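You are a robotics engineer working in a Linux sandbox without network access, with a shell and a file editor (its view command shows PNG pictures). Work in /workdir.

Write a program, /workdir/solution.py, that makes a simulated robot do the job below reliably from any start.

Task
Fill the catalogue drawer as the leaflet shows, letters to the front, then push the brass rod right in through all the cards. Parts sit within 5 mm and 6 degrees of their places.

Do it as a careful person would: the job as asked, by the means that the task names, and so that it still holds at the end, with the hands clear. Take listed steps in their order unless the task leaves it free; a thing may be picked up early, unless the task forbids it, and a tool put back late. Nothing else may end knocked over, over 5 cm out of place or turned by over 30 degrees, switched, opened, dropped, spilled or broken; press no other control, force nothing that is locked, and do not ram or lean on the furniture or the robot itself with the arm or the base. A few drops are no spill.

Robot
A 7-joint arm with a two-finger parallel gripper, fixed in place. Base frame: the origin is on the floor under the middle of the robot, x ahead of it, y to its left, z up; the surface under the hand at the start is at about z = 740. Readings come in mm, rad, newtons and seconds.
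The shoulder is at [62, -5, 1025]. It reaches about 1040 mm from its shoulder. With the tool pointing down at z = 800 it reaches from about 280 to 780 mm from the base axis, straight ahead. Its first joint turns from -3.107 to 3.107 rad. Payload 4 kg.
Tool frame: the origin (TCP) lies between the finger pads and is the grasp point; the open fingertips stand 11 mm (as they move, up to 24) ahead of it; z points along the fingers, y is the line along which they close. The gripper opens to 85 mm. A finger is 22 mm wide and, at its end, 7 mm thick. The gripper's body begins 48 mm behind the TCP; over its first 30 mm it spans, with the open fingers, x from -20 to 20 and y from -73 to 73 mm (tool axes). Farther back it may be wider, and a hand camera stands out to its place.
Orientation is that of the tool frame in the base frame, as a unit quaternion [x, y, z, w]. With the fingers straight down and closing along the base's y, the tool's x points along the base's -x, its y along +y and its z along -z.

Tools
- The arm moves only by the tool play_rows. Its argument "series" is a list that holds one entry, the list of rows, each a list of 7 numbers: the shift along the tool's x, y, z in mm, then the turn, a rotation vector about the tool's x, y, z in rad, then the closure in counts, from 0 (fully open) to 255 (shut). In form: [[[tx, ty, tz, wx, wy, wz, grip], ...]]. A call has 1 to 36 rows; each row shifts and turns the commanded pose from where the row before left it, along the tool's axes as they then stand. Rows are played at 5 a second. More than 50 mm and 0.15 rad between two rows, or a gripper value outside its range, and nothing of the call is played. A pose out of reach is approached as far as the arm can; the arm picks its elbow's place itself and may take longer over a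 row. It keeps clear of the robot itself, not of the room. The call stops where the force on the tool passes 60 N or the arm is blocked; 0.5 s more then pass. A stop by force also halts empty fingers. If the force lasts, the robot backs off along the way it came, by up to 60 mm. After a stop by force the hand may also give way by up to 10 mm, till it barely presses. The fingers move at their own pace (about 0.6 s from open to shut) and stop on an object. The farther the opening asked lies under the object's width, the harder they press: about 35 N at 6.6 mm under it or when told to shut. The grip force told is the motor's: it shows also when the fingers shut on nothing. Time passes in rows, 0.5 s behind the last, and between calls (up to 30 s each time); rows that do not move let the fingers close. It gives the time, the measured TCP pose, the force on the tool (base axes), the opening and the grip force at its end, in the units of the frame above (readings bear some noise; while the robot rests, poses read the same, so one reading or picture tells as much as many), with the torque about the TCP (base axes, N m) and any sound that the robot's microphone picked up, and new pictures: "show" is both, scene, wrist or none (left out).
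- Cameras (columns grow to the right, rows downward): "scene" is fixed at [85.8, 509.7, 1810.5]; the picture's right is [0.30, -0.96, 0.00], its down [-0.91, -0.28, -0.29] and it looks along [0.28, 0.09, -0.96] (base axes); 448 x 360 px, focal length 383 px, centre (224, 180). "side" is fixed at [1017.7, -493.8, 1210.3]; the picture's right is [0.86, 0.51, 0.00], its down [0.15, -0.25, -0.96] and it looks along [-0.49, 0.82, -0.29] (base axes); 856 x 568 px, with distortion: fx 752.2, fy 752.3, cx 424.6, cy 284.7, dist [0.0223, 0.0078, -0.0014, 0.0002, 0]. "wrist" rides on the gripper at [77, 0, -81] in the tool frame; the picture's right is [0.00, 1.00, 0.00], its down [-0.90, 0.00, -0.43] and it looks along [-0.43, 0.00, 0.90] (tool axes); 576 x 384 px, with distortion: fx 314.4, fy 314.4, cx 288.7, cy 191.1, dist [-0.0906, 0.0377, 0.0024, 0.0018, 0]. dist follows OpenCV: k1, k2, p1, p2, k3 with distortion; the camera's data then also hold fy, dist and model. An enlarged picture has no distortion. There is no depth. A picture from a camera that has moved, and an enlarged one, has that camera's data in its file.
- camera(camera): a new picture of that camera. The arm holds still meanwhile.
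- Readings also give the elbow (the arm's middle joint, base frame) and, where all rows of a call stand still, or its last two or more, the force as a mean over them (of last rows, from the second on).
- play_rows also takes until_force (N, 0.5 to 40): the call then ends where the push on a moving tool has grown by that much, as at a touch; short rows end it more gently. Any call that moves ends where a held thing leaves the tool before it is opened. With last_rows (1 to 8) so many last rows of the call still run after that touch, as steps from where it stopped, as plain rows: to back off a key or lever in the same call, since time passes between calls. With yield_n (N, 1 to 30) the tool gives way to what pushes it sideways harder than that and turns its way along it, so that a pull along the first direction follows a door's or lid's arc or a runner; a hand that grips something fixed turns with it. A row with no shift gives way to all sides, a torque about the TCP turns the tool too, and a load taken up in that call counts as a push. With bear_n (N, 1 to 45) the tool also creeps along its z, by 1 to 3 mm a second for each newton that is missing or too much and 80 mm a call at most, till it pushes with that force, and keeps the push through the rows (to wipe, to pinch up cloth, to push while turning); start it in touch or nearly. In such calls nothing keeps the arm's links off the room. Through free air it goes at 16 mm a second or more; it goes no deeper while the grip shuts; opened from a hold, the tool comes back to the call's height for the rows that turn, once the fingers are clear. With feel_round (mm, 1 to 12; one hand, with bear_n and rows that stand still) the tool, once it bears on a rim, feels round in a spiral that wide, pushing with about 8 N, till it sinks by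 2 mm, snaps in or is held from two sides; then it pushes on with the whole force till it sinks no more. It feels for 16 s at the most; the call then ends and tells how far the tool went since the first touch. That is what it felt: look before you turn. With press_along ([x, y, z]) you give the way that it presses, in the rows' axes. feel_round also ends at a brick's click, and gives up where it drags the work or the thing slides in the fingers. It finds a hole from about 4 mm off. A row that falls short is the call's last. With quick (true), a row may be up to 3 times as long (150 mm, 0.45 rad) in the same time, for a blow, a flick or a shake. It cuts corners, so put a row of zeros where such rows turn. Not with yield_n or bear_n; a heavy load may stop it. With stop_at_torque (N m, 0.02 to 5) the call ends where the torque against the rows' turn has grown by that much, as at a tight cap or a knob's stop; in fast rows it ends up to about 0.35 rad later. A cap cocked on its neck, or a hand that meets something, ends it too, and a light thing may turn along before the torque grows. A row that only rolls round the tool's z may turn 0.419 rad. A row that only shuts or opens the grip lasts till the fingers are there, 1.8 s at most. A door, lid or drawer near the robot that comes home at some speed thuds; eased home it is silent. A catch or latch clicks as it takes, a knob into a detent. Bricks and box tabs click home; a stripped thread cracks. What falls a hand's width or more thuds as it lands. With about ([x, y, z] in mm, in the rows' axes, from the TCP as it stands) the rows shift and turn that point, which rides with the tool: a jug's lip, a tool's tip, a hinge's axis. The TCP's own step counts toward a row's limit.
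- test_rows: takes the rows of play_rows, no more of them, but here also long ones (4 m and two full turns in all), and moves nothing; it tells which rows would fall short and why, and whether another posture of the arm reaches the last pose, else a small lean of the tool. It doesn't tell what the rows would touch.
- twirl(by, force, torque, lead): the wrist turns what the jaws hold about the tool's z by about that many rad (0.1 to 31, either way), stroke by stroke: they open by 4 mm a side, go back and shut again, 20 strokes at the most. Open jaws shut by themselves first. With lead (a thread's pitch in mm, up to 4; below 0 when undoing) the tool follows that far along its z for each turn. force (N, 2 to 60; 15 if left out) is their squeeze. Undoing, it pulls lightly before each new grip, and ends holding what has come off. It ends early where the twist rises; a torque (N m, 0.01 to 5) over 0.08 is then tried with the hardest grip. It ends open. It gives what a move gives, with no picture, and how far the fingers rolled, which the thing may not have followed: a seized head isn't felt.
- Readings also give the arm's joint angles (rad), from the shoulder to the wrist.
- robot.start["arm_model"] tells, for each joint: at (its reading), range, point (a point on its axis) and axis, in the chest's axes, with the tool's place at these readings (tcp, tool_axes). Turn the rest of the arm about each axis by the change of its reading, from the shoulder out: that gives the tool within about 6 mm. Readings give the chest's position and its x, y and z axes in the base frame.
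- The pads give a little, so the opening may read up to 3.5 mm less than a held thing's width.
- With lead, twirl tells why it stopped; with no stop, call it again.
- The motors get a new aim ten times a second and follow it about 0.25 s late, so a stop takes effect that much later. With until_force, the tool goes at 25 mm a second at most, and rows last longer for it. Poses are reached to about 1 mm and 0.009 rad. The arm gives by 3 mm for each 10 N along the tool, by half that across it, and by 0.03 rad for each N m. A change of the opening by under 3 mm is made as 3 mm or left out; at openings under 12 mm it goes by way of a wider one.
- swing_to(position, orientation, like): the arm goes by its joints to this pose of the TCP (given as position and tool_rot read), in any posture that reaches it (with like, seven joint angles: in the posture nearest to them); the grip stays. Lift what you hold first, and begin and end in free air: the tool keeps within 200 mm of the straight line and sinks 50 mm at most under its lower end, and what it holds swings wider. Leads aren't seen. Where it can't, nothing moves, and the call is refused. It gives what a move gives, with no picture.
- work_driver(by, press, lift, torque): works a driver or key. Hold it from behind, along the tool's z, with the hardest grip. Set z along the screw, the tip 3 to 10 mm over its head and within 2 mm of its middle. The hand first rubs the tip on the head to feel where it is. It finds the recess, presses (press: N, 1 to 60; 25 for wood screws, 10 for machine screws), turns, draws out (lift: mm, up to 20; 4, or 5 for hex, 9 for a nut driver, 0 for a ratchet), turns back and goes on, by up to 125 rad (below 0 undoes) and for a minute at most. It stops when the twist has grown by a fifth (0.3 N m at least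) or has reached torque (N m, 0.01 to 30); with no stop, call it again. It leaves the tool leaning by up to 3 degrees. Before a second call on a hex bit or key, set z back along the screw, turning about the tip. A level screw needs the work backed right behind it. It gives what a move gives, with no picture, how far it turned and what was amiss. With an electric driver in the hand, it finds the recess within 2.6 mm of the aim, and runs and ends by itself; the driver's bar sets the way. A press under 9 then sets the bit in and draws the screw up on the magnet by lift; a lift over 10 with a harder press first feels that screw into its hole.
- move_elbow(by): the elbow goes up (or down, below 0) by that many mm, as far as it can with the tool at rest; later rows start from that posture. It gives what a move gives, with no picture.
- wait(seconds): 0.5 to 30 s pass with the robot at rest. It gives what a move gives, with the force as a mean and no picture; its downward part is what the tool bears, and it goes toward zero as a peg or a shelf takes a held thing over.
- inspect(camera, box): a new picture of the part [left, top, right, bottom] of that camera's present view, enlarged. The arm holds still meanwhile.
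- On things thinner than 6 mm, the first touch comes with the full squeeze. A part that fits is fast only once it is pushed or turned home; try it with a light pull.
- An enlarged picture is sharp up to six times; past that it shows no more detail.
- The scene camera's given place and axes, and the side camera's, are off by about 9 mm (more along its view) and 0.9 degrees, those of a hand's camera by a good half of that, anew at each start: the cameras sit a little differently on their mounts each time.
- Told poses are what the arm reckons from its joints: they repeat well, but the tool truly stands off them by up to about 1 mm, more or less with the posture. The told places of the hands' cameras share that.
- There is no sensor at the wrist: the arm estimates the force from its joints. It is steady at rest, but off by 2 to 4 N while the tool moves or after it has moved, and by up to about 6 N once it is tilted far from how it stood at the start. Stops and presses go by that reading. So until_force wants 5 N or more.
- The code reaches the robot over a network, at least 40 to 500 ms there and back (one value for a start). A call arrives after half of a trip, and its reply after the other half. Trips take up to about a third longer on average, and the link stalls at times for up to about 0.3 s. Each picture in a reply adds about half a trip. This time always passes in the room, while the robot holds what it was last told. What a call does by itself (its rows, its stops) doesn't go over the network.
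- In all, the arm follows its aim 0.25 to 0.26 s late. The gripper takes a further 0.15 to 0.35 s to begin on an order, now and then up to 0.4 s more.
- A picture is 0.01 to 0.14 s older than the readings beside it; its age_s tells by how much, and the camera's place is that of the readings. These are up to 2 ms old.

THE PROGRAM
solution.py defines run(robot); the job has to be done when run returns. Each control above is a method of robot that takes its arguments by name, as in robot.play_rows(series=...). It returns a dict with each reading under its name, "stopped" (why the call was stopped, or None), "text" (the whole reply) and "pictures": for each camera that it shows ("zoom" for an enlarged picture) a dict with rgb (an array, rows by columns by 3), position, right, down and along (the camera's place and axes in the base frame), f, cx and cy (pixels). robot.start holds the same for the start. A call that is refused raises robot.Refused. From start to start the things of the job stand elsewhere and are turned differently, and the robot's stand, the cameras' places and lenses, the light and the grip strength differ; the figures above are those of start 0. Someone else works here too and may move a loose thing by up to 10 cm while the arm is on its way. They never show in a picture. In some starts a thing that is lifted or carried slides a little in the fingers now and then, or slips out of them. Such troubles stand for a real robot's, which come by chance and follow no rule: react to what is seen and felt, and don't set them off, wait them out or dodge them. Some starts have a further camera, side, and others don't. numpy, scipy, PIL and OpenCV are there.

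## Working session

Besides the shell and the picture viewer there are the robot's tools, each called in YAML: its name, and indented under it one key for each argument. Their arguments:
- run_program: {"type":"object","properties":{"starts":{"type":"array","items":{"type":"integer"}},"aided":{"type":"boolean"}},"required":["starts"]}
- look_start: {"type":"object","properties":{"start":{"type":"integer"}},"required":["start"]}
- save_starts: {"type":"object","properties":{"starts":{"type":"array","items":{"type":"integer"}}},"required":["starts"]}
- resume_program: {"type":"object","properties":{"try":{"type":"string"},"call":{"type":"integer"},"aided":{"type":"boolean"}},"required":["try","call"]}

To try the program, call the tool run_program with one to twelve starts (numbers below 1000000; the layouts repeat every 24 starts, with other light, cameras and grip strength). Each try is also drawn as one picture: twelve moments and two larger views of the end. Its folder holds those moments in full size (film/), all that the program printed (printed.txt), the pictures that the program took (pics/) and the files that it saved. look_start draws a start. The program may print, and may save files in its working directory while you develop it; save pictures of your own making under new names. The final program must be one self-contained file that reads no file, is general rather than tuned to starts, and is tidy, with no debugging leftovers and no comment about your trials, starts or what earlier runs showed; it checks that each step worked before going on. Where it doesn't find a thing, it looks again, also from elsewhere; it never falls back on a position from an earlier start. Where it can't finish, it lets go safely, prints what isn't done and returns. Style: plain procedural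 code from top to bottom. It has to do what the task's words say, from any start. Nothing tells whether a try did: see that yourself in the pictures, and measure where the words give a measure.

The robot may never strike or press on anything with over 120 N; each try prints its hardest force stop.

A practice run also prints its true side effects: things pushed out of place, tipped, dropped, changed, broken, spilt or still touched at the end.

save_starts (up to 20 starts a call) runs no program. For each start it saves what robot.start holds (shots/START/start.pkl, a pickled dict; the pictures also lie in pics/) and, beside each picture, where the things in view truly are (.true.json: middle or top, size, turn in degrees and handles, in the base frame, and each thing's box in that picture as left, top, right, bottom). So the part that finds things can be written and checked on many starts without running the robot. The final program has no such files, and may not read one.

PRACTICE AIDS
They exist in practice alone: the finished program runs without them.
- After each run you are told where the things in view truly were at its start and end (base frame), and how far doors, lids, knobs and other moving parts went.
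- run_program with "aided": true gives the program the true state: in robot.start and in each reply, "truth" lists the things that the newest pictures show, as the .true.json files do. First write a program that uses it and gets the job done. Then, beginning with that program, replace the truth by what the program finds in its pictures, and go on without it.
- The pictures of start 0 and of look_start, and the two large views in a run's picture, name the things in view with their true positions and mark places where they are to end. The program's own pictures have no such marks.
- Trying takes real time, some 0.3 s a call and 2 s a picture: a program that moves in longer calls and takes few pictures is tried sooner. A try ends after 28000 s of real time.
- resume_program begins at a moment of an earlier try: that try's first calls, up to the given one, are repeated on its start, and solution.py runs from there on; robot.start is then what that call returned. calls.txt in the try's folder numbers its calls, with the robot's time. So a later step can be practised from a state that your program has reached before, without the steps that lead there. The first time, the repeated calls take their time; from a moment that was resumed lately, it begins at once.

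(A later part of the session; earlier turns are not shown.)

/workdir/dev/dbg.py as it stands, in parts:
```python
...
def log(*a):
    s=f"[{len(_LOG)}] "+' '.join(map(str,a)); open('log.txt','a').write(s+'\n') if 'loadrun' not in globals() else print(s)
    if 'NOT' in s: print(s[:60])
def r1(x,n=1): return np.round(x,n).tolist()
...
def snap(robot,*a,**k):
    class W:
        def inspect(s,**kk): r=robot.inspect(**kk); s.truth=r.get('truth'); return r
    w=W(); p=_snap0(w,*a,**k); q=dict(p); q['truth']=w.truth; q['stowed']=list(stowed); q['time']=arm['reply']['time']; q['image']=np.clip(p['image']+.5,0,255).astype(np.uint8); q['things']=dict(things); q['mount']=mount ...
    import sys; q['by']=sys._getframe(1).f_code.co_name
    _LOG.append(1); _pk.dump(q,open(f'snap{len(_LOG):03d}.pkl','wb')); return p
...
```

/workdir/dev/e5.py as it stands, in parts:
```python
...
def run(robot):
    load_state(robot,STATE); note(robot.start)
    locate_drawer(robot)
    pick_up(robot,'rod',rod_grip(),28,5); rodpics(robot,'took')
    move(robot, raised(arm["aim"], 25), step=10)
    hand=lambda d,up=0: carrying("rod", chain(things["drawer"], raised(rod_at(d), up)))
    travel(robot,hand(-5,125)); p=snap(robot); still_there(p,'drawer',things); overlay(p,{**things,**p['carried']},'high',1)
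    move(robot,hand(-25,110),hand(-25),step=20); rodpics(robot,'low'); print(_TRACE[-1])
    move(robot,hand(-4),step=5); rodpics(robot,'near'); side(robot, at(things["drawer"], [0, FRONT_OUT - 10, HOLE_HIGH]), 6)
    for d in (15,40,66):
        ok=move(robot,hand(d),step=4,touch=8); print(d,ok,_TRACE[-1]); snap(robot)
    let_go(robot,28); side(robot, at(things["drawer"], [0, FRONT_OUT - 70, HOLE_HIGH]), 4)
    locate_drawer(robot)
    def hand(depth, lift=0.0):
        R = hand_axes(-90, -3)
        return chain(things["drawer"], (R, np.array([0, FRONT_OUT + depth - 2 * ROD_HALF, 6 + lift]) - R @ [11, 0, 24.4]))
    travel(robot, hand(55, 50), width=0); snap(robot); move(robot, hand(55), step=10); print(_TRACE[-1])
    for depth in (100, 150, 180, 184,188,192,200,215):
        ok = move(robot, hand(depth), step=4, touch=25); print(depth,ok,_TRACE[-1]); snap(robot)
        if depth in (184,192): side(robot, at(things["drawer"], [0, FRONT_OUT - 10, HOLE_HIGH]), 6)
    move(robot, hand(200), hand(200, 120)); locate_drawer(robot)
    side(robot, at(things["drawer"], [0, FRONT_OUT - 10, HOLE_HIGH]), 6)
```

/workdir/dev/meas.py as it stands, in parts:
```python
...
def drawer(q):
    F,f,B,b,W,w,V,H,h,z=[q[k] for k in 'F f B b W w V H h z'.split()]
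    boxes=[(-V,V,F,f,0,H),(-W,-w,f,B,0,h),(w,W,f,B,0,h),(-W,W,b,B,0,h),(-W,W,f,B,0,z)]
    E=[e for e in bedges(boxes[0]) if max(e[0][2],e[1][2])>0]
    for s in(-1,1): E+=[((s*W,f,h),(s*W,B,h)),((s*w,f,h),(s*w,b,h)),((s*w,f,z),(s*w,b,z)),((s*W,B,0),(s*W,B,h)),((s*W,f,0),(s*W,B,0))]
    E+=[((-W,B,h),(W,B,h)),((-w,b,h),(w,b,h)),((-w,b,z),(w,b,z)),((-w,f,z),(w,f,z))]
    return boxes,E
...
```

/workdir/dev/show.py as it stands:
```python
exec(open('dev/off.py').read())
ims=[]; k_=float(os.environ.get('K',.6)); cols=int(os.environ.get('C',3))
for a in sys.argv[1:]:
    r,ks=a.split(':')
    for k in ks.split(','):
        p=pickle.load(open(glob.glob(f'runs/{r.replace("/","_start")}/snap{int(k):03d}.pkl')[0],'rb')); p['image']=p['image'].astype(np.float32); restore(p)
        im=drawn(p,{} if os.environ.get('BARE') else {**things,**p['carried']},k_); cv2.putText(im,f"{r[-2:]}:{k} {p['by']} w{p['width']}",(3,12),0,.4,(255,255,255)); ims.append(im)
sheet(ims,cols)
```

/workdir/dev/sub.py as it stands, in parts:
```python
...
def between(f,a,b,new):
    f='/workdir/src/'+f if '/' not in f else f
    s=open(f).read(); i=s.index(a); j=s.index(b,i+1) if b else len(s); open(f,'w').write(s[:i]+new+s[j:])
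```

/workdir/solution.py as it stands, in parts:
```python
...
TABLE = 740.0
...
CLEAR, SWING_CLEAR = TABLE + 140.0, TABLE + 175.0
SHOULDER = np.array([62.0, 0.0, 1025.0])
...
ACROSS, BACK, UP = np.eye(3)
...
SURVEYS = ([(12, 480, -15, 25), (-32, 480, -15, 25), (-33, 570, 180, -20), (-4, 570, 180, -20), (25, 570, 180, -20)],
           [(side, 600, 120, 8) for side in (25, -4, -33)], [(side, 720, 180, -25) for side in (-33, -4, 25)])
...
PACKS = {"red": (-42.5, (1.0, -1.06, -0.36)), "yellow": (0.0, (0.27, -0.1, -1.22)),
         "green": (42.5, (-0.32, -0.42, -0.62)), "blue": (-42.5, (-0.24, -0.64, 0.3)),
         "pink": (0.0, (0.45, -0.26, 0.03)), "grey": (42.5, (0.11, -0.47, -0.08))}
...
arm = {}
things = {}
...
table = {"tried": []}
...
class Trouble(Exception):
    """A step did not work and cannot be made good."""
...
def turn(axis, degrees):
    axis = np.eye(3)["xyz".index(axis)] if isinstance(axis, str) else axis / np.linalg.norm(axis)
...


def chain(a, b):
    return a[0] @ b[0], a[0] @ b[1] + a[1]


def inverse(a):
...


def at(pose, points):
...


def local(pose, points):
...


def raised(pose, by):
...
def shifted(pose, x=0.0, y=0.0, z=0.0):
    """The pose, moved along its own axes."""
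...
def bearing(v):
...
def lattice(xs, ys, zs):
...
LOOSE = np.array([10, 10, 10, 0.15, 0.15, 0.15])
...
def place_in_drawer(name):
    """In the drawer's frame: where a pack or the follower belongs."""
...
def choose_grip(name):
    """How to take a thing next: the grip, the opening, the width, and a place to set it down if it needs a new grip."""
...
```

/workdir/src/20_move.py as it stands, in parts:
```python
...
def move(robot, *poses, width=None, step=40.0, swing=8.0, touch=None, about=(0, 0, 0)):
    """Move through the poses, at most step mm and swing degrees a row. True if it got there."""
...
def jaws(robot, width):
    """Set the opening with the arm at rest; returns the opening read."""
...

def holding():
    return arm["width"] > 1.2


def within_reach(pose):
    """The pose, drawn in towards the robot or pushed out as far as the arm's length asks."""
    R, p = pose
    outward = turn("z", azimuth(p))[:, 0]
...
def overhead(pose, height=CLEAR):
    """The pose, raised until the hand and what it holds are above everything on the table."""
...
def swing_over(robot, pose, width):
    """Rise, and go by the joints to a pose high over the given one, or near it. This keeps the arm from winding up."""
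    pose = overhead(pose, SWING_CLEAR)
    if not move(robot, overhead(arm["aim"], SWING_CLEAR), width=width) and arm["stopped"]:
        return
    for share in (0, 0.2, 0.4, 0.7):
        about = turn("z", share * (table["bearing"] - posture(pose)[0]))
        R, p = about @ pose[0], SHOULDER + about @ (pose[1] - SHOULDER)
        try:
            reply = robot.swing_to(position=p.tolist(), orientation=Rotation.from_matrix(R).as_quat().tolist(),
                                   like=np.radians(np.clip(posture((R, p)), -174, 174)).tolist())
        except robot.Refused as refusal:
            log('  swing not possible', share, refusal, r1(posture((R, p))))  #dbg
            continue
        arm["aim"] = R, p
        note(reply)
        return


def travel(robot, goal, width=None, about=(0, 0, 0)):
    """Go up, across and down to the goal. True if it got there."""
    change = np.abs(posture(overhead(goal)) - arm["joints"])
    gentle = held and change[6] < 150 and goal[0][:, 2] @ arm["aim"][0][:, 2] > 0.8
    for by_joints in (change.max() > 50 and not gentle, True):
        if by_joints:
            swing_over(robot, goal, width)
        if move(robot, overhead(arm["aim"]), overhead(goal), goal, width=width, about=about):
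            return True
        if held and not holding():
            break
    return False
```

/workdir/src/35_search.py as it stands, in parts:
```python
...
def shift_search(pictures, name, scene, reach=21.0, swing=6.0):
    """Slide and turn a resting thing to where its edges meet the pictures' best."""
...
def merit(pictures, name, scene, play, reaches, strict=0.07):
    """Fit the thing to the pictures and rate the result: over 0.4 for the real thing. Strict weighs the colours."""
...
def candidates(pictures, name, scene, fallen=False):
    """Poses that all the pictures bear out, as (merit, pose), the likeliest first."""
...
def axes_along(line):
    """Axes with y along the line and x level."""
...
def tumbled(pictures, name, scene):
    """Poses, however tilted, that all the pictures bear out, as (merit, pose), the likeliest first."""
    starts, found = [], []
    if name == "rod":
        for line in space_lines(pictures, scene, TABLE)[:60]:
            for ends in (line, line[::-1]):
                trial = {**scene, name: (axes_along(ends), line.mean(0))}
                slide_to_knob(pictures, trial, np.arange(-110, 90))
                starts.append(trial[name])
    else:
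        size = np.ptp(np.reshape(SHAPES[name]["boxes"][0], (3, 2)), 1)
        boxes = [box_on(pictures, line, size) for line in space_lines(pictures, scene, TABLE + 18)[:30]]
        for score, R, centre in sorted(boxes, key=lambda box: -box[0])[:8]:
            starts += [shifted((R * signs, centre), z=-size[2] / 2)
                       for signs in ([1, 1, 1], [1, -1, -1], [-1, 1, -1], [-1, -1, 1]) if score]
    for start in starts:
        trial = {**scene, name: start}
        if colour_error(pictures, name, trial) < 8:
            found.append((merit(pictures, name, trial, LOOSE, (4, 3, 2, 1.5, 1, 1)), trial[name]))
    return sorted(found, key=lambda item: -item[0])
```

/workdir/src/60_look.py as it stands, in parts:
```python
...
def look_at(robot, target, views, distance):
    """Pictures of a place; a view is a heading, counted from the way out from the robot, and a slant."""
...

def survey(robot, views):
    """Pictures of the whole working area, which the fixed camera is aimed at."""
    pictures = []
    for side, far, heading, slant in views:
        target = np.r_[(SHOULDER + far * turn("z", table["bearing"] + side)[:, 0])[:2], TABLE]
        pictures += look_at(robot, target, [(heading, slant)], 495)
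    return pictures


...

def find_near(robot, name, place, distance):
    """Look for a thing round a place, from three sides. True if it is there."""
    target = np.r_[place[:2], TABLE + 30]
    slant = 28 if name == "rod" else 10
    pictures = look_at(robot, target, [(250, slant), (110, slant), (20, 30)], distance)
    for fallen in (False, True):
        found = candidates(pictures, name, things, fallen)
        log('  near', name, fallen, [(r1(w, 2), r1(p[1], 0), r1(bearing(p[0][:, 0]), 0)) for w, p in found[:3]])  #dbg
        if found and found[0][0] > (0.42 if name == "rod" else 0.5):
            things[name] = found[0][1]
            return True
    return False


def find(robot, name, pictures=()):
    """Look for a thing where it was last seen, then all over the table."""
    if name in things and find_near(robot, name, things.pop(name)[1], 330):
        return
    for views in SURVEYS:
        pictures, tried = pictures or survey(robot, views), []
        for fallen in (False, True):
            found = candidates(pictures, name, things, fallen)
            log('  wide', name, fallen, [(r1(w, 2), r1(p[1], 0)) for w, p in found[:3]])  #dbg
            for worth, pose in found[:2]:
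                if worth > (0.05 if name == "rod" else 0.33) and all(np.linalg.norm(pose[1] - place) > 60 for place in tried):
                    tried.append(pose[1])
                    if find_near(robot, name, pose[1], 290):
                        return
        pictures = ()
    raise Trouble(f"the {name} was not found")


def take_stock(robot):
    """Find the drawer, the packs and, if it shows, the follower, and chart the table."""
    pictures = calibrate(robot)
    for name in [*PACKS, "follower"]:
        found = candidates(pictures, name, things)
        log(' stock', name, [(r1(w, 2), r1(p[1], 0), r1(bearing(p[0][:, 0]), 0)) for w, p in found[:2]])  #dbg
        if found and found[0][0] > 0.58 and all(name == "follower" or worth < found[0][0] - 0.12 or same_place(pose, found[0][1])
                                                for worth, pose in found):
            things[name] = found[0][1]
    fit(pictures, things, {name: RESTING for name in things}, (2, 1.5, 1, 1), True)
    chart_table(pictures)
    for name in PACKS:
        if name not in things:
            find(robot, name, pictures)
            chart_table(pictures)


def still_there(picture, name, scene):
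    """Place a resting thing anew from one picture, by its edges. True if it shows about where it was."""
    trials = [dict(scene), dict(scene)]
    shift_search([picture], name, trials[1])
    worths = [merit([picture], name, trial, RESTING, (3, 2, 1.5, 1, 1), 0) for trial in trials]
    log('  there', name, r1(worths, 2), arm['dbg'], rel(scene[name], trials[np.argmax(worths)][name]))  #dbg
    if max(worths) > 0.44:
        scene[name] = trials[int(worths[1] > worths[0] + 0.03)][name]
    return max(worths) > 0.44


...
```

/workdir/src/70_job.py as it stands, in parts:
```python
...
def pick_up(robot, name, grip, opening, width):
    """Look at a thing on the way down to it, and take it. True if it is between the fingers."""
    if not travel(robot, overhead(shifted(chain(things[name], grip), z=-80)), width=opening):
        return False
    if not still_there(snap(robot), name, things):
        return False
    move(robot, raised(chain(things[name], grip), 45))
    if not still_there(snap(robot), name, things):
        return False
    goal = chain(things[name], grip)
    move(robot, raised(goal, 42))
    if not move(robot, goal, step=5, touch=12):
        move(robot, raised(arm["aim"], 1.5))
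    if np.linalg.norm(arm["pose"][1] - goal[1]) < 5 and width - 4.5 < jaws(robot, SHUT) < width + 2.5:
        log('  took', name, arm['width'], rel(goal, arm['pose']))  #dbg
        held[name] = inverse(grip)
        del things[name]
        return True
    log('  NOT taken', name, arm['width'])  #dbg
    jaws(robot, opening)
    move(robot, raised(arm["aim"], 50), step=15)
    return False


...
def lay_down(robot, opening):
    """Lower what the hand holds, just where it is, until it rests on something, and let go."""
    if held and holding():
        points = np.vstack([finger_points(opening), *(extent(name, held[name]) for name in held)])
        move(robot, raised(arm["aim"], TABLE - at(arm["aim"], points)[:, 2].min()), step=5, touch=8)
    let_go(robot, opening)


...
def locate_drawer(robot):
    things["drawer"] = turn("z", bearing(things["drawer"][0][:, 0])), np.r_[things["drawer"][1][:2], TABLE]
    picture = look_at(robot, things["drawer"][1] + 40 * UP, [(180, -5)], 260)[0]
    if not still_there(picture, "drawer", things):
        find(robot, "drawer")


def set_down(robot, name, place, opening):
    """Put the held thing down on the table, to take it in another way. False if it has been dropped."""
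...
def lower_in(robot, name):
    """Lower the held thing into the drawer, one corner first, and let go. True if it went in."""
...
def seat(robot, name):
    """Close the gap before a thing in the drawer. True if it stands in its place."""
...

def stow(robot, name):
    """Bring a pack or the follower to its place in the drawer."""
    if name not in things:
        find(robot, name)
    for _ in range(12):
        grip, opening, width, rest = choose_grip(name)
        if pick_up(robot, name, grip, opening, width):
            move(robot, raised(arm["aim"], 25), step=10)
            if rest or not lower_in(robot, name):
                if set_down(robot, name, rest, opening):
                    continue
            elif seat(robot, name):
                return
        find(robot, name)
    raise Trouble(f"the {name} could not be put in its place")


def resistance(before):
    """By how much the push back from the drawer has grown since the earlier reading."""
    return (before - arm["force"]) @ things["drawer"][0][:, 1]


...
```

View /workdir/pics/a.png

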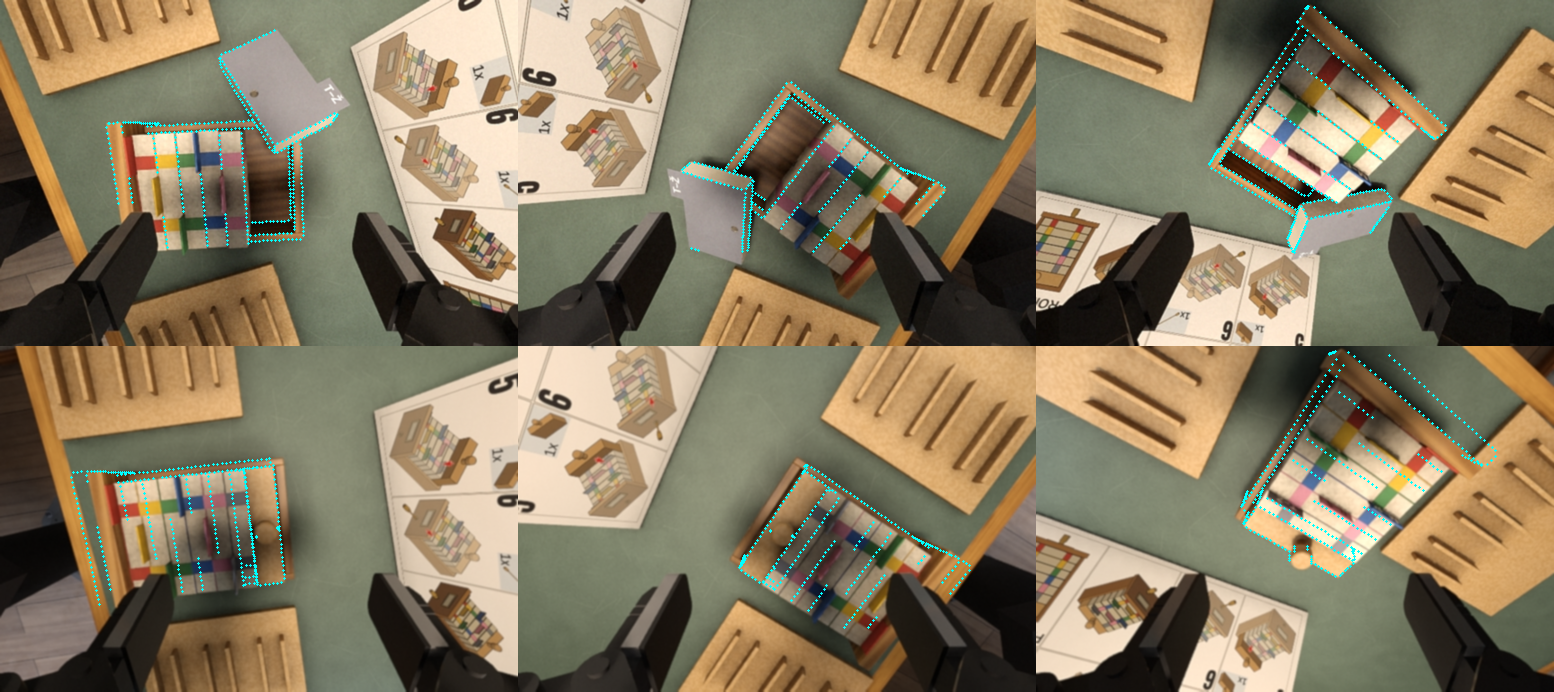

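```bash
cd /workdir && cat > /tmp/e.py <<'E'
from dev.sub import *
between('src/60_look.py','def find_near(','def take_stock(','''def find_near(robot, name, place, distance):
    """Look for a thing round a place, from three sides. True if it is there."""
    target = np.r_[place[:2], TABLE + 30]
    slant = 28 if name == "rod" else 10
    pictures = look_at(robot, target, [(250, slant), (110, slant), (20, 30)], distance)
    if "drawer" in things and np.linalg.norm(things["drawer"][1] - target) < 150:
        still_there(pictures, "drawer", things)
    found = candidates(pictures, name, things)
    log('  near', name, [(r1(w, 2), r1(p[1], 0), r1(bearing(p[0][:, 0]), 0)) for w, p in found[:2]])  #dbg
    if name != "drawer" and not (found and found[0][0] > (0.42 if name == "rod" else 0.7)):
        found = candidates(pictures, name, things, True)
        log('  near fallen', name, [(r1(w, 2), r1(p[1], 0), r1(p[0][:, 2], 2)) for w, p in found[:2]])  #dbg
        if "relief" in table:
            found += [(worth - 0.05, pose) for worth, pose in tumbled(pictures, name, things)]
    worth, pose = max(found, key=lambda item: item[0], default=(0, None))
    log('  near best', name, r1(worth, 2), pose and (r1(pose[1], 0), r1(pose[0][2], 2)))  #dbg
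    if worth > (0.42 if name == "rod" else 0.5):
        things[name] = pose
    return name in things


def find(robot, name, pictures=()):
    """Look for a thing where it was last seen, then all over the table."""
    if name in things and find_near(robot, name, things.pop(name)[1], 330):
        return
    for views in SURVEYS:
        pictures, tried = pictures or survey(robot, views), []
        for fallen in (False, True):
            found = candidates(pictures, name, things, fallen)
            log('  wide', name, fallen, [(r1(w, 2), r1(p[1], 0)) for w, p in found[:3]])  #dbg
            for worth, (_, place) in found[:2]:
                likely = worth > (0.05 if name == "rod" else 0.33)
                if likely and all(np.linalg.norm(place - other) > 60 for other in tried):
                    tried.append(place)
                    if find_near(robot, name, place, 290):
                        return
        pictures = ()
    for side, far, _ in lattice([-4, 14, -22, 32, -40], [520, 680], [0]):
        if find_near(robot, name, table_spot(side, far), 380):
            return
    raise Trouble(f"the {name} was not found")


''')
sub('src/60_look.py','''        target = np.r_[(SHOULDER + far * turn("z", table["bearing"] + side)[:, 0])[:2], TABLE]
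        pictures += look_at(robot, target, [(heading, slant)], 495)
''','''        pictures += look_at(robot, table_spot(side, far), [(heading, slant)], 495)
''')
sub('src/60_look.py','''def survey(robot, views):
    """Pictures of the whole working area, which the fixed camera is aimed at."""
''','''def table_spot(side, far):
    """A spot of the table, by its distance from the robot and its bearing from where the fixed camera is aimed."""
    return np.r_[(SHOULDER + far * turn("z", table["bearing"] + side)[:, 0])[:2], TABLE]


def survey(robot, views):
    """Pictures of the whole working area."""
''')
sub('src/60_look.py','''def still_there(picture, name, scene):
    """Place a resting thing anew from one picture, by its edges. True if it shows about where it was."""
    trials = [dict(scene), dict(scene)]
    shift_search([picture], name, trials[1])
    worths = [merit([picture], name,''','''def still_there(pictures, name, scene):
    """Place a resting thing anew by its edges. True if it shows about where it was."""
    trials = [dict(scene), dict(scene)]
    shift_search(pictures, name, trials[1])
    worths = [merit(pictures, name,''')
import re
for f in ('src/60_look.py','src/70_job.py'):
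    s=open(f).read(); s=s.replace('still_there(picture, ','still_there([picture], ').replace('still_there(snap(robot), ','still_there([snap(robot)], '); open(f,'w').write(s)
sub('src/20_move.py','''    for by_joints in (change.max() > 50 and not gentle, True):
        if by_joints:
            swing_over(robot, goal, width)
        if move(robot, overhead(arm["aim"]), overhead(goal), goal, width=width, about=about):
            return True
        if held and not holding():
            break
    return False''','''    for by_joints in (change.max() > 50 and not gentle, True):
        if by_joints and not dropped():
            swing_over(robot, goal, width)
        if not dropped() and move(robot, overhead(arm["aim"]), overhead(goal), goal, width=width):
            return True
    return False''')
sub('src/20_move.py','def travel(robot, goal, width=None, about=(0, 0, 0)):','def travel(robot, goal, width=None):')
sub('src/20_move.py','''def holding():
    return arm["width"] > 1.2
''','''def holding():
    return bool(held) and arm["width"] > 1.2


def dropped():
    return bool(held) and not holding()
''')
sub('src/20_move.py','''    if not move(robot, overhead(arm["aim"], SWING_CLEAR), width=width) and arm["stopped"]:
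        return''','''    if not move(robot, overhead(arm["aim"], SWING_CLEAR), width=width) and arm["stopped"]:
        return''')
sub('src/70_job.py','if held and holding():','if holding():')
sub('src/70_job.py','''    if not travel(robot, overhead(shifted(chain(things[name], grip), z=-80)), width=opening):
        return False
    if not still_there([snap(robot)], name, things):
        return False
    move(robot, raised(chain(things[name], grip), 45))
    if not still_there([snap(robot)], name, things):
        return False
    goal = chain(things[name], grip)
    move(robot, raised(goal, 42))
''','''    def above(height):
        R, p = chain(things[name], grip)
        way = UP - R[2, 1] * R[:, 1]
        return R, p + height * way / np.linalg.norm(way)

    if not travel(robot, overhead(shifted(above(0), z=-80)), width=opening):
        return False
    if not still_there([snap(robot)], name, things):
        return False
    move(robot, above(45))
    if not still_there([snap(robot)], name, things):
        return False
    goal = above(0)
    move(robot, above(42))
''')
sub('src/70_job.py','''    jaws(robot, opening)
    move(robot, raised(arm["aim"], 50), step=15)
    return False''','''    jaws(robot, opening)
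    move(robot, above(50), step=15)
    return False''')
between('src/70_job.py','def stow(robot, name):','def resistance(','''def fell_into_place(name):
    """True if the thing stands in the drawer, the right way round, and close enough to be slid into its place."""
    R, (side, gap, height) = chain(inverse(chain(things["drawer"], place_in_drawer(name))), things[name])
    facing = R[1, 1] if name in PACKS else abs(R[1, 1])
    if min(facing, R[2, 2]) < 0.99 or max(abs(side), abs(height)) > 4 or not -4 < gap < 34:
        return False
    things[name] = shifted(chain(things["drawer"], place_in_drawer(name)), y=gap)
    return True


def carry_in(robot, name):
    """Take a thing and lower it into the drawer, with new grips on the way if need be. True if it went in."""
    for _ in range(4):
        grip, opening, width, rest = choose_grip(name)
        if not pick_up(robot, name, grip, opening, width):
            break
        move(robot, raised(arm["aim"], 25), step=10)
        if not rest and lower_in(robot, name):
            return True
        if not set_down(robot, name, rest, opening):
            break
    return False


def stow(robot, name):
    """Bring a pack or the follower to its place in the drawer."""
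    for attempt in range(8):
        if attempt or name not in things:
            find(robot, name)
        if (fell_into_place(name) or carry_in(robot, name)) and seat(robot, name):
            return
    raise Trouble(f"the {name} could not be put in its place")


''')
sub('src/35_search.py','''            found.append((merit(pictures, name, trial, LOOSE, (4, 3, 2, 1.5, 1, 1)), trial[name]))''','''            worth = merit(pictures, name, trial, LOOSE, (4, 3, 2, 1.5, 1, 1))
            R, p = trial[name]
            found.append((worth, (axes_along([p, p + R[:, 1]]) if name == "rod" else R, p)))''')
E
PYTHONPATH=. python /tmp/e.py; grep -n "about=" src/*.py | cut -c1-140
cat > dev/sab.py <<'E'

# ---- dev only: open the fingers at a random moment of a carry
import random as _rnd
class Sab:
    def __init__(s,robot,plan): s.r=robot; s.plan=plan; s.left=None; s.done=set()
    def __getattr__(s,k): return getattr(s.r,k)
    def play_rows(s,series,**kw):
        rows=series[0]; name=next(iter(held),None)
        if name not in s.plan or name in s.done or arm['grip']<250 or not holding(): return s.r.play_rows(series=series,**kw)
        if s.left is None or s.left[0]!=name: s.left=[name,_rnd.randint(*s.plan[name])]
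        if s.left[1]>=len(rows): s.left[1]-=len(rows); return s.r.play_rows(series=series,**kw)
        k=s.left[1]; g=float(max(0,255*(1-(arm['width']+9)/85.3))); rows=[r[:6]+[g if i>=k else r[6]] for i,r in enumerate(rows[:k+3])]
        s.r.play_rows(series=[rows+[[0.]*6+[g]]*3]); rep=s.r.play_rows(series=[[[0.]*6+[255.]]*4]); s.done.add(name)
        log('ODD SABOTAGE',name,r1(rep['position'],0),'width',rep['width'],'from drawer',r1(local(things['drawer'],rep['position']),0) if 'drawer' in things else ''); rep['stopped']='sabotage'; return rep
_run0=run
def run(robot):
    _rnd.seed(int(abs(robot.start['position'][0])*10)+SEED)
    names=_rnd.sample([*PACKS,'follower'],NDROP)
    _run0(Sab(robot,{**{n:(2,24) for n in names},'rod':(2,RODMAX)}))
SEED=1; NDROP=4; RODMAX=30
E
./mk dev/dbg.py dev/sab.py; python -c "import ast;ast.parse(open('solution.py').read())"; cat mk; sed -i 's/still_there(p,/still_there([p],/' dev/*.py; grep -n "" runs/025_start49/calls.txt | sed -n '60,100p' | cut -c1-100
```

```text
src/20_move.py:39:def move(robot, *poses, width=None, step=40.0, swing=8.0, touch=None, about=(0, 0, 0)):
src/70_job.py:71:                    step=15, swing=5, about=held["drawer"][1]):
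#!/bin/bash
cd /workdir
if [ $# -eq 0 ]; then cat src/*.py | grep -v '#dbg$' > solution.py; else cat src/*.py "$@" > solution.py; fi
python -m py_compile solution.py
60:60 143.4 s swing_to
61:61 144.2 s play_rows
62:62 144.2 s inspect
63:63 146.1 s play_rows
64:64 150.4 s play_rows
65:65 153.9 s play_rows
66:66 154.7 s play_rows
67:67 156.0 s play_rows
68:68 157.4 s play_rows
69:69 157.4 s inspect
70:70 158.7 s play_rows
71:71 163.6 s swing_to
72:72 164.3 s play_rows
73:73 164.4 s inspect
74:74 165.4 s play_rows
75:75 165.4 s inspect
76:76 166.3 s play_rows
77:77 168.6 s play_rows
78:78 170.4 s play_rows
79:79 171.5 s play_rows
80:80 174.2 s play_rows
81:81 174.3 s inspect
82:82 176.0 s play_rows
83:83 180.5 s play_rows
84:84 180.6 s inspect
85:85 182.9 s play_rows
86:86 184.3 s play_rows
87:87 185.4 s play_rows
88:88 187.2 s play_rows
89:89 192.6 s swing_to
90:90 193.3 s play_rows
91:91 193.4 s inspect
92:92 196.0 s play_rows
93:93 200.3 s play_rows
94:94 202.5 s play_rows
95:95 203.2 s play_rows
96:96 204.8 s play_rows
97:97 206.2 s play_rows
98:98 206.2 s inspect
99:99 207.4 s play_rows
100:100 214.5 s swing_to
```

run_program:
  starts: [63,64,65,66,67,68]
  aided: true

```text
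start 63: the program ran to its end; ended at 1034 s after 477 calls; force stops 0; side effects: none; picture: runs/026_start63/film.png
truly, at the start (base frame, mm): catalogue drawer middle [341.0, 584.0, 789.0], turned -49.0 degrees; red card pack middle [396.0, 337.0, 797.0], turned -45.0 degrees; yellow card pack middle [27.0, 576.0, 797.0], turned -40.0 degrees; green card pack middle [449.0, 390.0, 797.0], turned -45.0 degrees; blue card pack middle [124.0, 691.0, 797.0], turned -40.0 degrees; pink card pack middle [343.0, 284.0, 797.0], turned -45.0 degrees; grey card pack middle [75.0, 634.0, 797.0], turned -40.0 degrees; follower block middle [-22.0, 749.0, 802.0], turned -77.0 degrees; brass rod middle [513.0, 276.0, 768.0], turned -45.0 degrees
truly, at the end (base frame, mm): catalogue drawer middle [314.0, 580.0, 789.0], turned -38.0 degrees; red card pack middle [271.0, 525.0, 793.0], turned -38.0 degrees; yellow card pack middle [284.0, 542.0, 793.0], turned -38.0 degrees; green card pack middle [299.0, 561.0, 793.0], turned -38.0 degrees; blue card pack middle [312.0, 578.0, 793.0], turned -38.0 degrees; pink card pack middle [325.0, 596.0, 793.0], turned -38.0 degrees; grey card pack middle [339.0, 613.0, 793.0], turned -38.0 degrees; follower block middle [356.0, 633.0, 798.0], turned -38.0 degrees; brass rod middle [304.0, 569.0, 758.0], turned -38.0 degrees; card and rod board middle [424.0, 308.0, 756.0], turned -45.0 degrees; card board middle [45.0, 659.0, 755.0], turned -40.0 degrees; catalogue leaflet middle [586.0, 648.0, 873.0], turned -46.0 degrees
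The drawer is filled and the rod is home.

start 64: the program ran to its end; ended at 254 s after 94 calls; force stops 0; side effects: none; picture: runs/026_start64/film.png
truly, at the start (base frame, mm): catalogue drawer middle [379.0, 581.0, 789.0], turned -43.0 degrees; red card pack middle [469.0, 336.0, 797.0], turned -46.0 degrees; yellow card pack middle [99.0, 599.0, 797.0], turned -47.0 degrees; green card pack middle [523.0, 388.0, 797.0], turned -46.0 degrees; blue card pack middle [210.0, 701.0, 797.0], turned -47.0 degrees; pink card pack middle [415.0, 284.0, 797.0], turned -46.0 degrees; grey card pack middle [154.0, 650.0, 797.0], turned -47.0 degrees; follower block middle [123.0, 813.0, 802.0], turned -108.0 degrees; brass rod middle [585.0, 273.0, 768.0], turned -46.0 degrees; card and rod board middle [496.0, 307.0, 756.0], turned -46.0 degrees
truly, at the end (base frame, mm): catalogue drawer middle [321.0, 495.0, 789.0], turned -44.0 degrees; red card pack middle [272.0, 445.0, 793.0], turned -44.0 degrees; yellow card pack middle [98.0, 600.0, 797.0], turned -48.0 degrees; green card pack middle [523.0, 388.0, 797.0], turned -46.0 degrees; blue card pack middle [210.0, 701.0, 797.0], turned -47.0 degrees; pink card pack middle [415.0, 284.0, 797.0], turned -46.0 degrees; grey card pack middle [154.0, 650.0, 797.0], turned -47.0 degrees; follower block middle [123.0, 813.0, 802.0], turned -108.0 degrees; brass rod middle [585.0, 273.0, 768.0], turned -46.0 degrees; card board middle [127.0, 680.0, 755.0], turned -47.0 degrees
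Stopped: the yellow lies where the hand cannot take it. Not in place: yellow, green, blue, pink, grey, follower, rod

start 65: the program ran to its end; ended at 175 s after 71 calls; force stops 0; side effects: none; picture: runs/026_start65/film.png
truly, at the start (base frame, mm): catalogue drawer middle [483.0, 568.0, 789.0], turned -52.0 degrees; red card pack middle [537.0, 342.0, 797.0], turned -38.0 degrees; yellow card pack middle [188.0, 568.0, 797.0], turned -41.0 degrees; green card pack middle [584.0, 400.0, 797.0], turned -38.0 degrees; blue card pack middle [285.0, 682.0, 797.0], turned -41.0 degrees; pink card pack middle [491.0, 283.0, 797.0], turned -38.0 degrees; grey card pack middle [236.0, 625.0, 797.0], turned -41.0 degrees; follower block middle [83.0, 803.0, 755.0], turned -109.0 degrees; brass rod middle [661.0, 295.0, 768.0], turned -38.0 degrees; card and rod board middle [569.0, 317.0, 756.0], turned -38.0 degrees
truly, at the end (base frame, mm): catalogue drawer middle [377.0, 472.0, 789.0], turned -46.0 degrees; red card pack middle [352.0, 449.0, 793.0], turned -46.0 degrees; yellow card pack middle [188.0, 568.0, 797.0], turned -41.0 degrees; green card pack middle [584.0, 400.0, 797.0], turned -38.0 degrees; blue card pack middle [285.0, 682.0, 797.0], turned -41.0 degrees; pink card pack middle [491.0, 283.0, 797.0], turned -38.0 degrees; grey card pack middle [236.0, 625.0, 797.0], turned -41.0 degrees; follower block middle [83.0, 803.0, 755.0], turned -109.0 degrees; brass rod middle [661.0, 295.0, 768.0], turned -38.0 degrees; card and rod board middle [569.0, 317.0, 756.0], turned -38.0 degrees; card board middle [206.0, 651.0, 755.0], turned -41.0 degrees
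Stopped: the red lies where the hand cannot take it. Not in place: red, yellow, green, blue, pink, grey, follower, rod

start 66: the program ran to its end; ended at 657 s after 290 calls; force stops 0; side effects: none; picture: runs/026_start66/film.png
truly, at the start (base frame, mm): catalogue drawer middle [479.0, 578.0, 789.0], turned -39.0 degrees; red card pack middle [543.0, 316.0, 797.0], turned -23.0 degrees; yellow card pack middle [187.0, 581.0, 797.0], turned -45.0 degrees; green card pack middle [572.0, 385.0, 797.0], turned -23.0 degrees; blue card pack middle [293.0, 687.0, 797.0], turned -45.0 degrees; pink card pack middle [514.0, 247.0, 797.0], turned -23.0 degrees; grey card pack middle [240.0, 634.0, 797.0], turned -45.0 degrees; follower block middle [130.0, 734.0, 802.0], turned 33.0 degrees; brass rod middle [674.0, 305.0, 768.0], turned -23.0 degrees; card and rod board middle [580.0, 301.0, 756.0], turned -23.0 degrees
truly, at the end (base frame, mm): catalogue drawer middle [368.0, 476.0, 789.0], turned -49.0 degrees; red card pack middle [316.0, 430.0, 793.0], turned -49.0 degrees; yellow card pack middle [332.0, 446.0, 793.0], turned -49.0 degrees; green card pack middle [349.0, 460.0, 793.0], turned -49.0 degrees; blue card pack middle [365.0, 475.0, 793.0], turned -49.0 degrees; pink card pack middle [381.0, 489.0, 793.0], turned -49.0 degrees; grey card pack middle [414.0, 517.0, 793.0], turned -49.0 degrees; follower block middle [130.0, 734.0, 802.0], turned 33.0 degrees; brass rod middle [674.0, 304.0, 768.0], turned -23.0 degrees; card and rod board middle [580.0, 301.0, 756.0], turned -23.0 degrees; card board middle [212.0, 662.0, 755.0], turned -45.0 degrees
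Stopped: the grey lies where the hand cannot take it. Not in place: grey, follower, rod

start 67: the program ran to its end; ended at 1020 s after 337 calls; force stops 0; side effects: none; picture: runs/026_start67/film.png
truly, at the start (base frame, mm): catalogue drawer middle [459.0, 590.0, 789.0], turned -36.0 degrees; red card pack middle [518.0, 361.0, 797.0], turned -40.0 degrees; yellow card pack middle [136.0, 612.0, 797.0], turned -47.0 degrees; green card pack middle [566.0, 419.0, 797.0], turned -40.0 degrees; blue card pack middle [246.0, 714.0, 797.0], turned -47.0 degrees; pink card pack middle [470.0, 303.0, 797.0], turned -40.0 degrees; grey card pack middle [191.0, 663.0, 797.0], turned -47.0 degrees; follower block middle [46.0, 699.0, 802.0], turned 15.0 degrees; brass rod middle [641.0, 312.0, 768.0], turned -40.0 degrees; card board middle [164.0, 692.0, 755.0], turned -47.0 degrees
truly, at the end (base frame, mm): catalogue drawer middle [346.0, 493.0, 789.0], turned -46.0 degrees; red card pack middle [296.0, 446.0, 793.0], turned -46.0 degrees; yellow card pack middle [326.0, 475.0, 793.0], turned -46.0 degrees; green card pack middle [582.0, 446.0, 797.0], turned -34.0 degrees; blue card pack middle [246.0, 714.0, 797.0], turned -47.0 degrees; pink card pack middle [499.0, 322.0, 797.0], turned -34.0 degrees; grey card pack middle [191.0, 663.0, 797.0], turned -47.0 degrees; follower block middle [46.0, 699.0, 802.0], turned 15.0 degrees; brass rod middle [666.0, 347.0, 768.0], turned -34.0 degrees; card board middle [164.0, 692.0, 755.0], turned -47.0 degrees
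Stopped: the yellow lies where the hand cannot take it. Not in place: yellow, green, blue, pink, grey, follower, rod

start 68: the program ran to its end; ended at 279 s after 126 calls; force stops 0; side effects: none; picture: runs/026_start68/film.png
truly, at the start (base frame, mm): catalogue drawer middle [568.0, 508.0, 789.0], turned -38.0 degrees; red card pack middle [608.0, 266.0, 797.0], turned -45.0 degrees; yellow card pack middle [250.0, 516.0, 797.0], turned -41.0 degrees; green card pack middle [661.0, 319.0, 797.0], turned -45.0 degrees; blue card pack middle [349.0, 629.0, 797.0], turned -41.0 degrees; pink card pack middle [555.0, 213.0, 797.0], turned -45.0 degrees; grey card pack middle [299.0, 573.0, 797.0], turned -41.0 degrees; follower block middle [124.0, 611.0, 802.0], turned -154.0 degrees; brass rod middle [725.0, 206.0, 768.0], turned -45.0 degrees; card and rod board middle [636.0, 238.0, 756.0], turned -45.0 degrees; card board middle [269.0, 599.0, 755.0], turned -41.0 degrees
truly, at the end (base frame, mm): catalogue drawer middle [449.0, 412.0, 789.0], turned -31.0 degrees; red card pack middle [412.0, 353.0, 793.0], turned -31.0 degrees; yellow card pack middle [424.0, 372.0, 793.0], turned -31.0 degrees; green card pack middle [452.0, 407.0, 814.0], turned -34.0 degrees; blue card pack middle [349.0, 629.0, 797.0], turned -41.0 degrees; pink card pack middle [555.0, 213.0, 797.0], turned -45.0 degrees; grey card pack middle [299.0, 573.0, 797.0], turned -41.0 degrees; follower block middle [124.0, 611.0, 802.0], turned -154.0 degrees; brass rod middle [725.0, 206.0, 768.0], turned -45.0 degrees; card and rod board middle [636.0, 238.0, 756.0], turned -45.0 degrees; card board middle [269.0, 599.0, 755.0], turned -41.0 degrees
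Stopped: the green lies where the hand cannot take it. Not in place: green, blue, pink, grey, follower, rod
```

```bash
cd /workdir
for s in 63 64 65 66 67 68; do echo == $s; grep -E "SABOT|near|wide|ODD|NOT|stands .* (False|None)" runs/026_start$s/log.txt | cut -c1-170 | tail -14; done
```

```text
== 63
[64]   near best pink 0.54 ([289.0, 547.0, 749.0], [0.01, -0.07, 1.0])
[69] ODD SABOTAGE grey [313.0, 563.0, 909.0] width 0.0 from drawer [9.0, 59.0, 169.0]
[69] ODD dropped grey [314.2, 562.8, 921.4] 671.4
[72]   near grey [(0.1, [323.0, 555.0, 752.0], -38.0), (0.05, [321.0, 566.0, 752.0], -49.0)]
[72]   near fallen grey [(0.18, [224.0, 563.0, 802.0], [0.84, -0.54, -0.0]), (0.17, [187.0, 505.0, 803.0], [0.64, 0.77, -0.0])]
[72]   near best grey 0.64 ([297.0, 574.0, 770.0], [-0.35, 0.0, 0.94])
[89]   wide rod False [(0.59, [515.0, 278.0, 768.0]), (0.27, [-179.0, 879.0, 768.0]), (0.03, [535.0, 251.0, 768.0])]
[92]   near rod [(0.6, [515.0, 279.0, 768.0], -45.0), (0.15, [524.0, 268.0, 768.0], -53.0)]
[92]   near best rod 0.6 ([515.0, 279.0, 768.0], [0.0, 0.0, 1.0])
[95] ODD SABOTAGE rod [190.0, 421.0, 812.0] width 0.0 from drawer [0.0, -203.0, 72.0]
[95] ODD rod laid down False
[98]   near rod [(-0.15, [190.0, 406.0, 768.0], -38.0), (-0.31, [187.0, 425.0, 768.0], -28.0)]
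[98]   near fallen rod [(0.42, [184.0, 411.0, 745.0], [0.02, 0.02, 1.0]), (0.07, [174.0, 418.0, 745.0], [0.01, 0.03, 1.0])]
[98]   near best rod 0.54 ([183.0, 411.0, 741.0], [0.0, -0.0, 1.0])
== 64
[19] ODD SABOTAGE yellow [134.0, 576.0, 957.0] width 0.0 from drawer [-190.0, -70.0, 217.0]
[19] ODD dropped yellow [134.3, 575.6, 956.6] 206.0
[22]   near yellow [(0.62, [97.0, 599.0, 752.0], -48.0), (0.33, [97.0, 599.0, 752.0], 132.0)]
[22]   near fallen yellow [(0.62, [97.0, 599.0, 752.0], [-0.0, -0.0, 1.0]), (0.33, [97.0, 599.0, 752.0], [0.0, 0.0, 1.0])]
[22]   near best yellow 0.71 ([97.0, 599.0, 826.0], [-0.0, 0.0, -1.0])
== 65
[14] ODD SABOTAGE red [358.0, 445.0, 864.0] width 0.0 from drawer [5.0, -33.0, 124.0]
[14] ODD dropped red [357.6, 444.8, 914.6] 136.3
[17]   near red [(0.39, [353.0, 449.0, 752.0], -46.0), (-0.05, [353.0, 448.0, 752.0], 134.0)]
[17]   near fallen red [(0.39, [353.0, 449.0, 752.0], [0.0, 0.0, 1.0]), (-0.04, [397.0, 420.0, 815.0], [0.67, 0.74, 0.0])]
[17]   near best red 0.66 ([353.0, 449.0, 823.0], [0.0, -0.07, -1.0])
== 66
[31] ODD dropped green [365.2, 468.5, 937.1] 319.1
[34]   near green [(-0.05, [371.0, 459.0, 752.0], -47.0), (-0.11, [372.0, 459.0, 752.0], 133.0)]
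[34]   near fallen green [(-0.01, [462.0, 488.0, 803.0], [-0.75, -0.66, -0.0]), (-0.05, [371.0, 459.0, 752.0], [-0.0, -0.0, 1.0])]
[34]   near best green 0.66 ([360.0, 473.0, 774.0], [-0.18, -0.0, 0.98])
[42] ODD SABOTAGE blue [303.0, 634.0, 951.0] width 0.0 from drawer [-162.0, 56.0, 211.0]
[42] ODD dropped blue [303.2, 634.3, 951.0] 434.5
[45]   near blue [(0.24, [286.0, 672.0, 752.0], -45.0), (0.07, [286.0, 672.0, 752.0], 136.0)]
[45]   near fallen blue [(0.24, [286.0, 672.0, 752.0], [-0.0, -0.0, 1.0]), (0.07, [286.0, 672.0, 752.0], [-0.0, -0.0, 1.0])]
[45]   near best blue 0.67 ([286.0, 671.0, 770.0], [0.0, 0.0, 1.0])
[60] ODD SABOTAGE grey [414.0, 511.0, 869.0] width 0.0 from drawer [5.0, 59.0, 129.0]
[60] ODD dropped grey [415.0, 511.2, 919.6] 613.7
[63]   near grey [(0.47, [413.0, 517.0, 752.0], -49.0), (0.16, [413.0, 517.0, 752.0], 131.0)]
[63]   near fallen grey [(0.47, [413.0, 517.0, 752.0], [-0.0, -0.0, 1.0]), (0.28, [279.0, 481.0, 803.0], [0.83, 0.56, 0.0])]
[63]   near best grey 0.52 ([421.0, 526.0, 748.0], [-0.02, 0.16, 0.99])
== 67
[68]   near fallen yellow [(0.16, [283.0, 499.0, 815.0], [0.7, -0.71, 0.0]), (0.08, [326.0, 474.0, 752.0], [-0.0, -0.0, 1.0])]
[68]   near best yellow 0.16 ([283.0, 499.0, 815.0], [1.0, 0.0, 0.0])
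[71]   near yellow [(0.37, [498.0, 321.0, 752.0], -34.0), (0.23, [326.0, 472.0, 752.0], -46.0)]
[71]   near fallen yellow [(0.37, [498.0, 321.0, 752.0], [0.0, 0.0, 1.0]), (0.23, [326.0, 472.0, 752.0], [0.0, 0.0, 1.0])]
[71]   near best yellow 0.39 ([498.0, 320.0, 751.0], [0.0, -0.02, 1.0])
[74]   near yellow []
[74]   near fallen yellow [(-0.21, [92.0, 564.0, 814.0], [-0.56, 0.83, -0.0]), (-0.31, [121.0, 540.0, 814.0], [-0.73, 0.68, -0.0])]
[74]   near best yellow 0.07 ([66.0, 569.0, 807.0], [0.06, 0.46, -0.89])
[77]   near yellow [(0.39, [499.0, 321.0, 752.0], -34.0), (0.3, [499.0, 322.0, 752.0], 146.0)]
[77]   near fallen yellow [(0.39, [499.0, 321.0, 752.0], [-0.0, -0.0, 1.0]), (0.3, [499.0, 322.0, 752.0], [0.0, 0.0, 1.0])]
[77]   near best yellow 0.4 ([499.0, 322.0, 752.0], [-0.0, 0.01, 1.0])
[80]   near yellow [(0.52, [326.0, 474.0, 752.0], -46.0), (0.13, [327.0, 474.0, 752.0], 134.0)]
[80]   near fallen yellow [(0.52, [326.0, 474.0, 752.0], [-0.0, 0.0, 1.0]), (0.16, [281.0, 347.0, 802.0], [0.45, 0.89, -0.0])]
[80]   near best yellow 0.66 ([327.0, 474.0, 824.0], [0.0, -0.0, -1.0])
== 68
[25] ODD SABOTAGE green [445.0, 405.0, 930.0] width 0.0 from drawer [-1.0, -8.0, 190.0]
[25] ODD dropped green [445.1, 405.4, 930.4] 228.6
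[28]   near green [(0.16, [447.0, 410.0, 752.0], -34.0), (-0.02, [449.0, 409.0, 752.0], 146.0)]
[28]   near fallen green [(0.12, [416.0, 403.0, 802.0], [0.95, -0.31, -0.0]), (0.07, [410.0, 369.0, 815.0], [0.85, -0.52, 0.0])]
[28]   near best green 0.64 ([443.0, 413.0, 841.0], [-0.39, -0.01, -0.92])
```

```bash
cd /workdir && K=0.9 C=3 BARE=1 python dev/show.py 026/64:20,21,22 026/68:26,27,28 026/66:61,62,63; grep -h "SABOT" runs/026_start6*/log.txt | cut -c1-120; grep -E "SABOT|near|wide|ODD|NOT|stands" runs/026_start67/log.txt | cut -c1-170 | head -14
```

```text
[14] ODD SABOTAGE red [251.0, 493.0, 906.0] width 0.0 from drawer [5.0, -34.0, 166.0]
[40] ODD SABOTAGE green [268.0, 514.0, 869.0] width 21.6 from drawer [4.0, -7.0, 129.0]
[61] ODD SABOTAGE pink [295.0, 548.0, 910.0] width 0.0 from drawer [5.0, 36.0, 170.0]
[69] ODD SABOTAGE grey [313.0, 563.0, 909.0] width 0.0 from drawer [9.0, 59.0, 169.0]
[95] ODD SABOTAGE rod [190.0, 421.0, 812.0] width 0.0 from drawer [0.0, -203.0, 72.0]
[19] ODD SABOTAGE yellow [134.0, 576.0, 957.0] width 0.0 from drawer [-190.0, -70.0, 217.0]
[14] ODD SABOTAGE red [358.0, 445.0, 864.0] width 0.0 from drawer [5.0, -33.0, 124.0]
[13] ODD SABOTAGE red [429.0, 394.0, 950.0] width 0.0 from drawer [102.0, -10.0, 210.0]
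[31] ODD SABOTAGE green [365.0, 468.0, 886.0] width 0.0 from drawer [4.0, -7.0, 146.0]
[42] ODD SABOTAGE blue [303.0, 634.0, 951.0] width 0.0 from drawer [-162.0, 56.0, 211.0]
[60] ODD SABOTAGE grey [414.0, 511.0, 869.0] width 0.0 from drawer [5.0, 59.0, 129.0]
[13] ODD SABOTAGE red [323.0, 470.0, 950.0] width 0.0 from drawer [-0.0, -33.0, 210.0]
[39] ODD SABOTAGE yellow [330.0, 468.0, 877.0] width 0.0 from drawer [6.0, -29.0, 137.0]
[25] ODD SABOTAGE green [445.0, 405.0, 930.0] width 0.0 from drawer [-1.0, -8.0, 190.0]
[13] ODD SABOTAGE red [323.0, 470.0, 950.0] width 0.0 from drawer [-0.0, -33.0, 210.0]
[13] ODD dropped red [323.0, 469.8, 950.4] 150.2
[16]   near red [(-0.51, [220.0, 395.0, 740.0], -11.0)]
[16]   near fallen red [(0.11, [472.0, 348.0, 815.0], [-0.72, 0.69, 0.0]), (-0.06, [472.0, 348.0, 815.0], [-0.72, 0.7, 0.0])]
[16]   near best red 0.37 ([418.0, 401.0, 814.0], [-1.0, -0.01, -0.0])
[21]   wide red False [(-0.13, [559.0, 686.0, 740.0]), (-0.15, [564.0, 661.0, 752.0]), (-0.23, [562.0, 665.0, 752.0])]
[21]   wide red True [(0.73, [417.0, 401.0, 814.0]), (0.53, [473.0, 351.0, 814.0]), (0.09, [402.0, 384.0, 814.0])]
[24]   near red []
[24]   near fallen red [(0.02, [473.0, 350.0, 803.0], [-0.74, 0.67, 0.0]), (-0.02, [484.0, 372.0, 815.0], [-0.76, 0.65, 0.0])]
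[24]   near best red 0.14 ([464.0, 359.0, 878.0], [-0.01, -0.04, -1.0])
[27]   near red []
[27]   near fallen red [(0.24, [428.0, 392.0, 814.0], [0.75, -0.66, -0.0]), (0.08, [401.0, 417.0, 814.0], [0.74, -0.67, -0.0])]
[27]   near best red 0.7 ([417.0, 401.0, 814.0], [-1.0, -0.02, 0.0])
[35]   stands red True ([-1.1, 36.3, -0.0], [-0.0, -0.0, 0.3])
```

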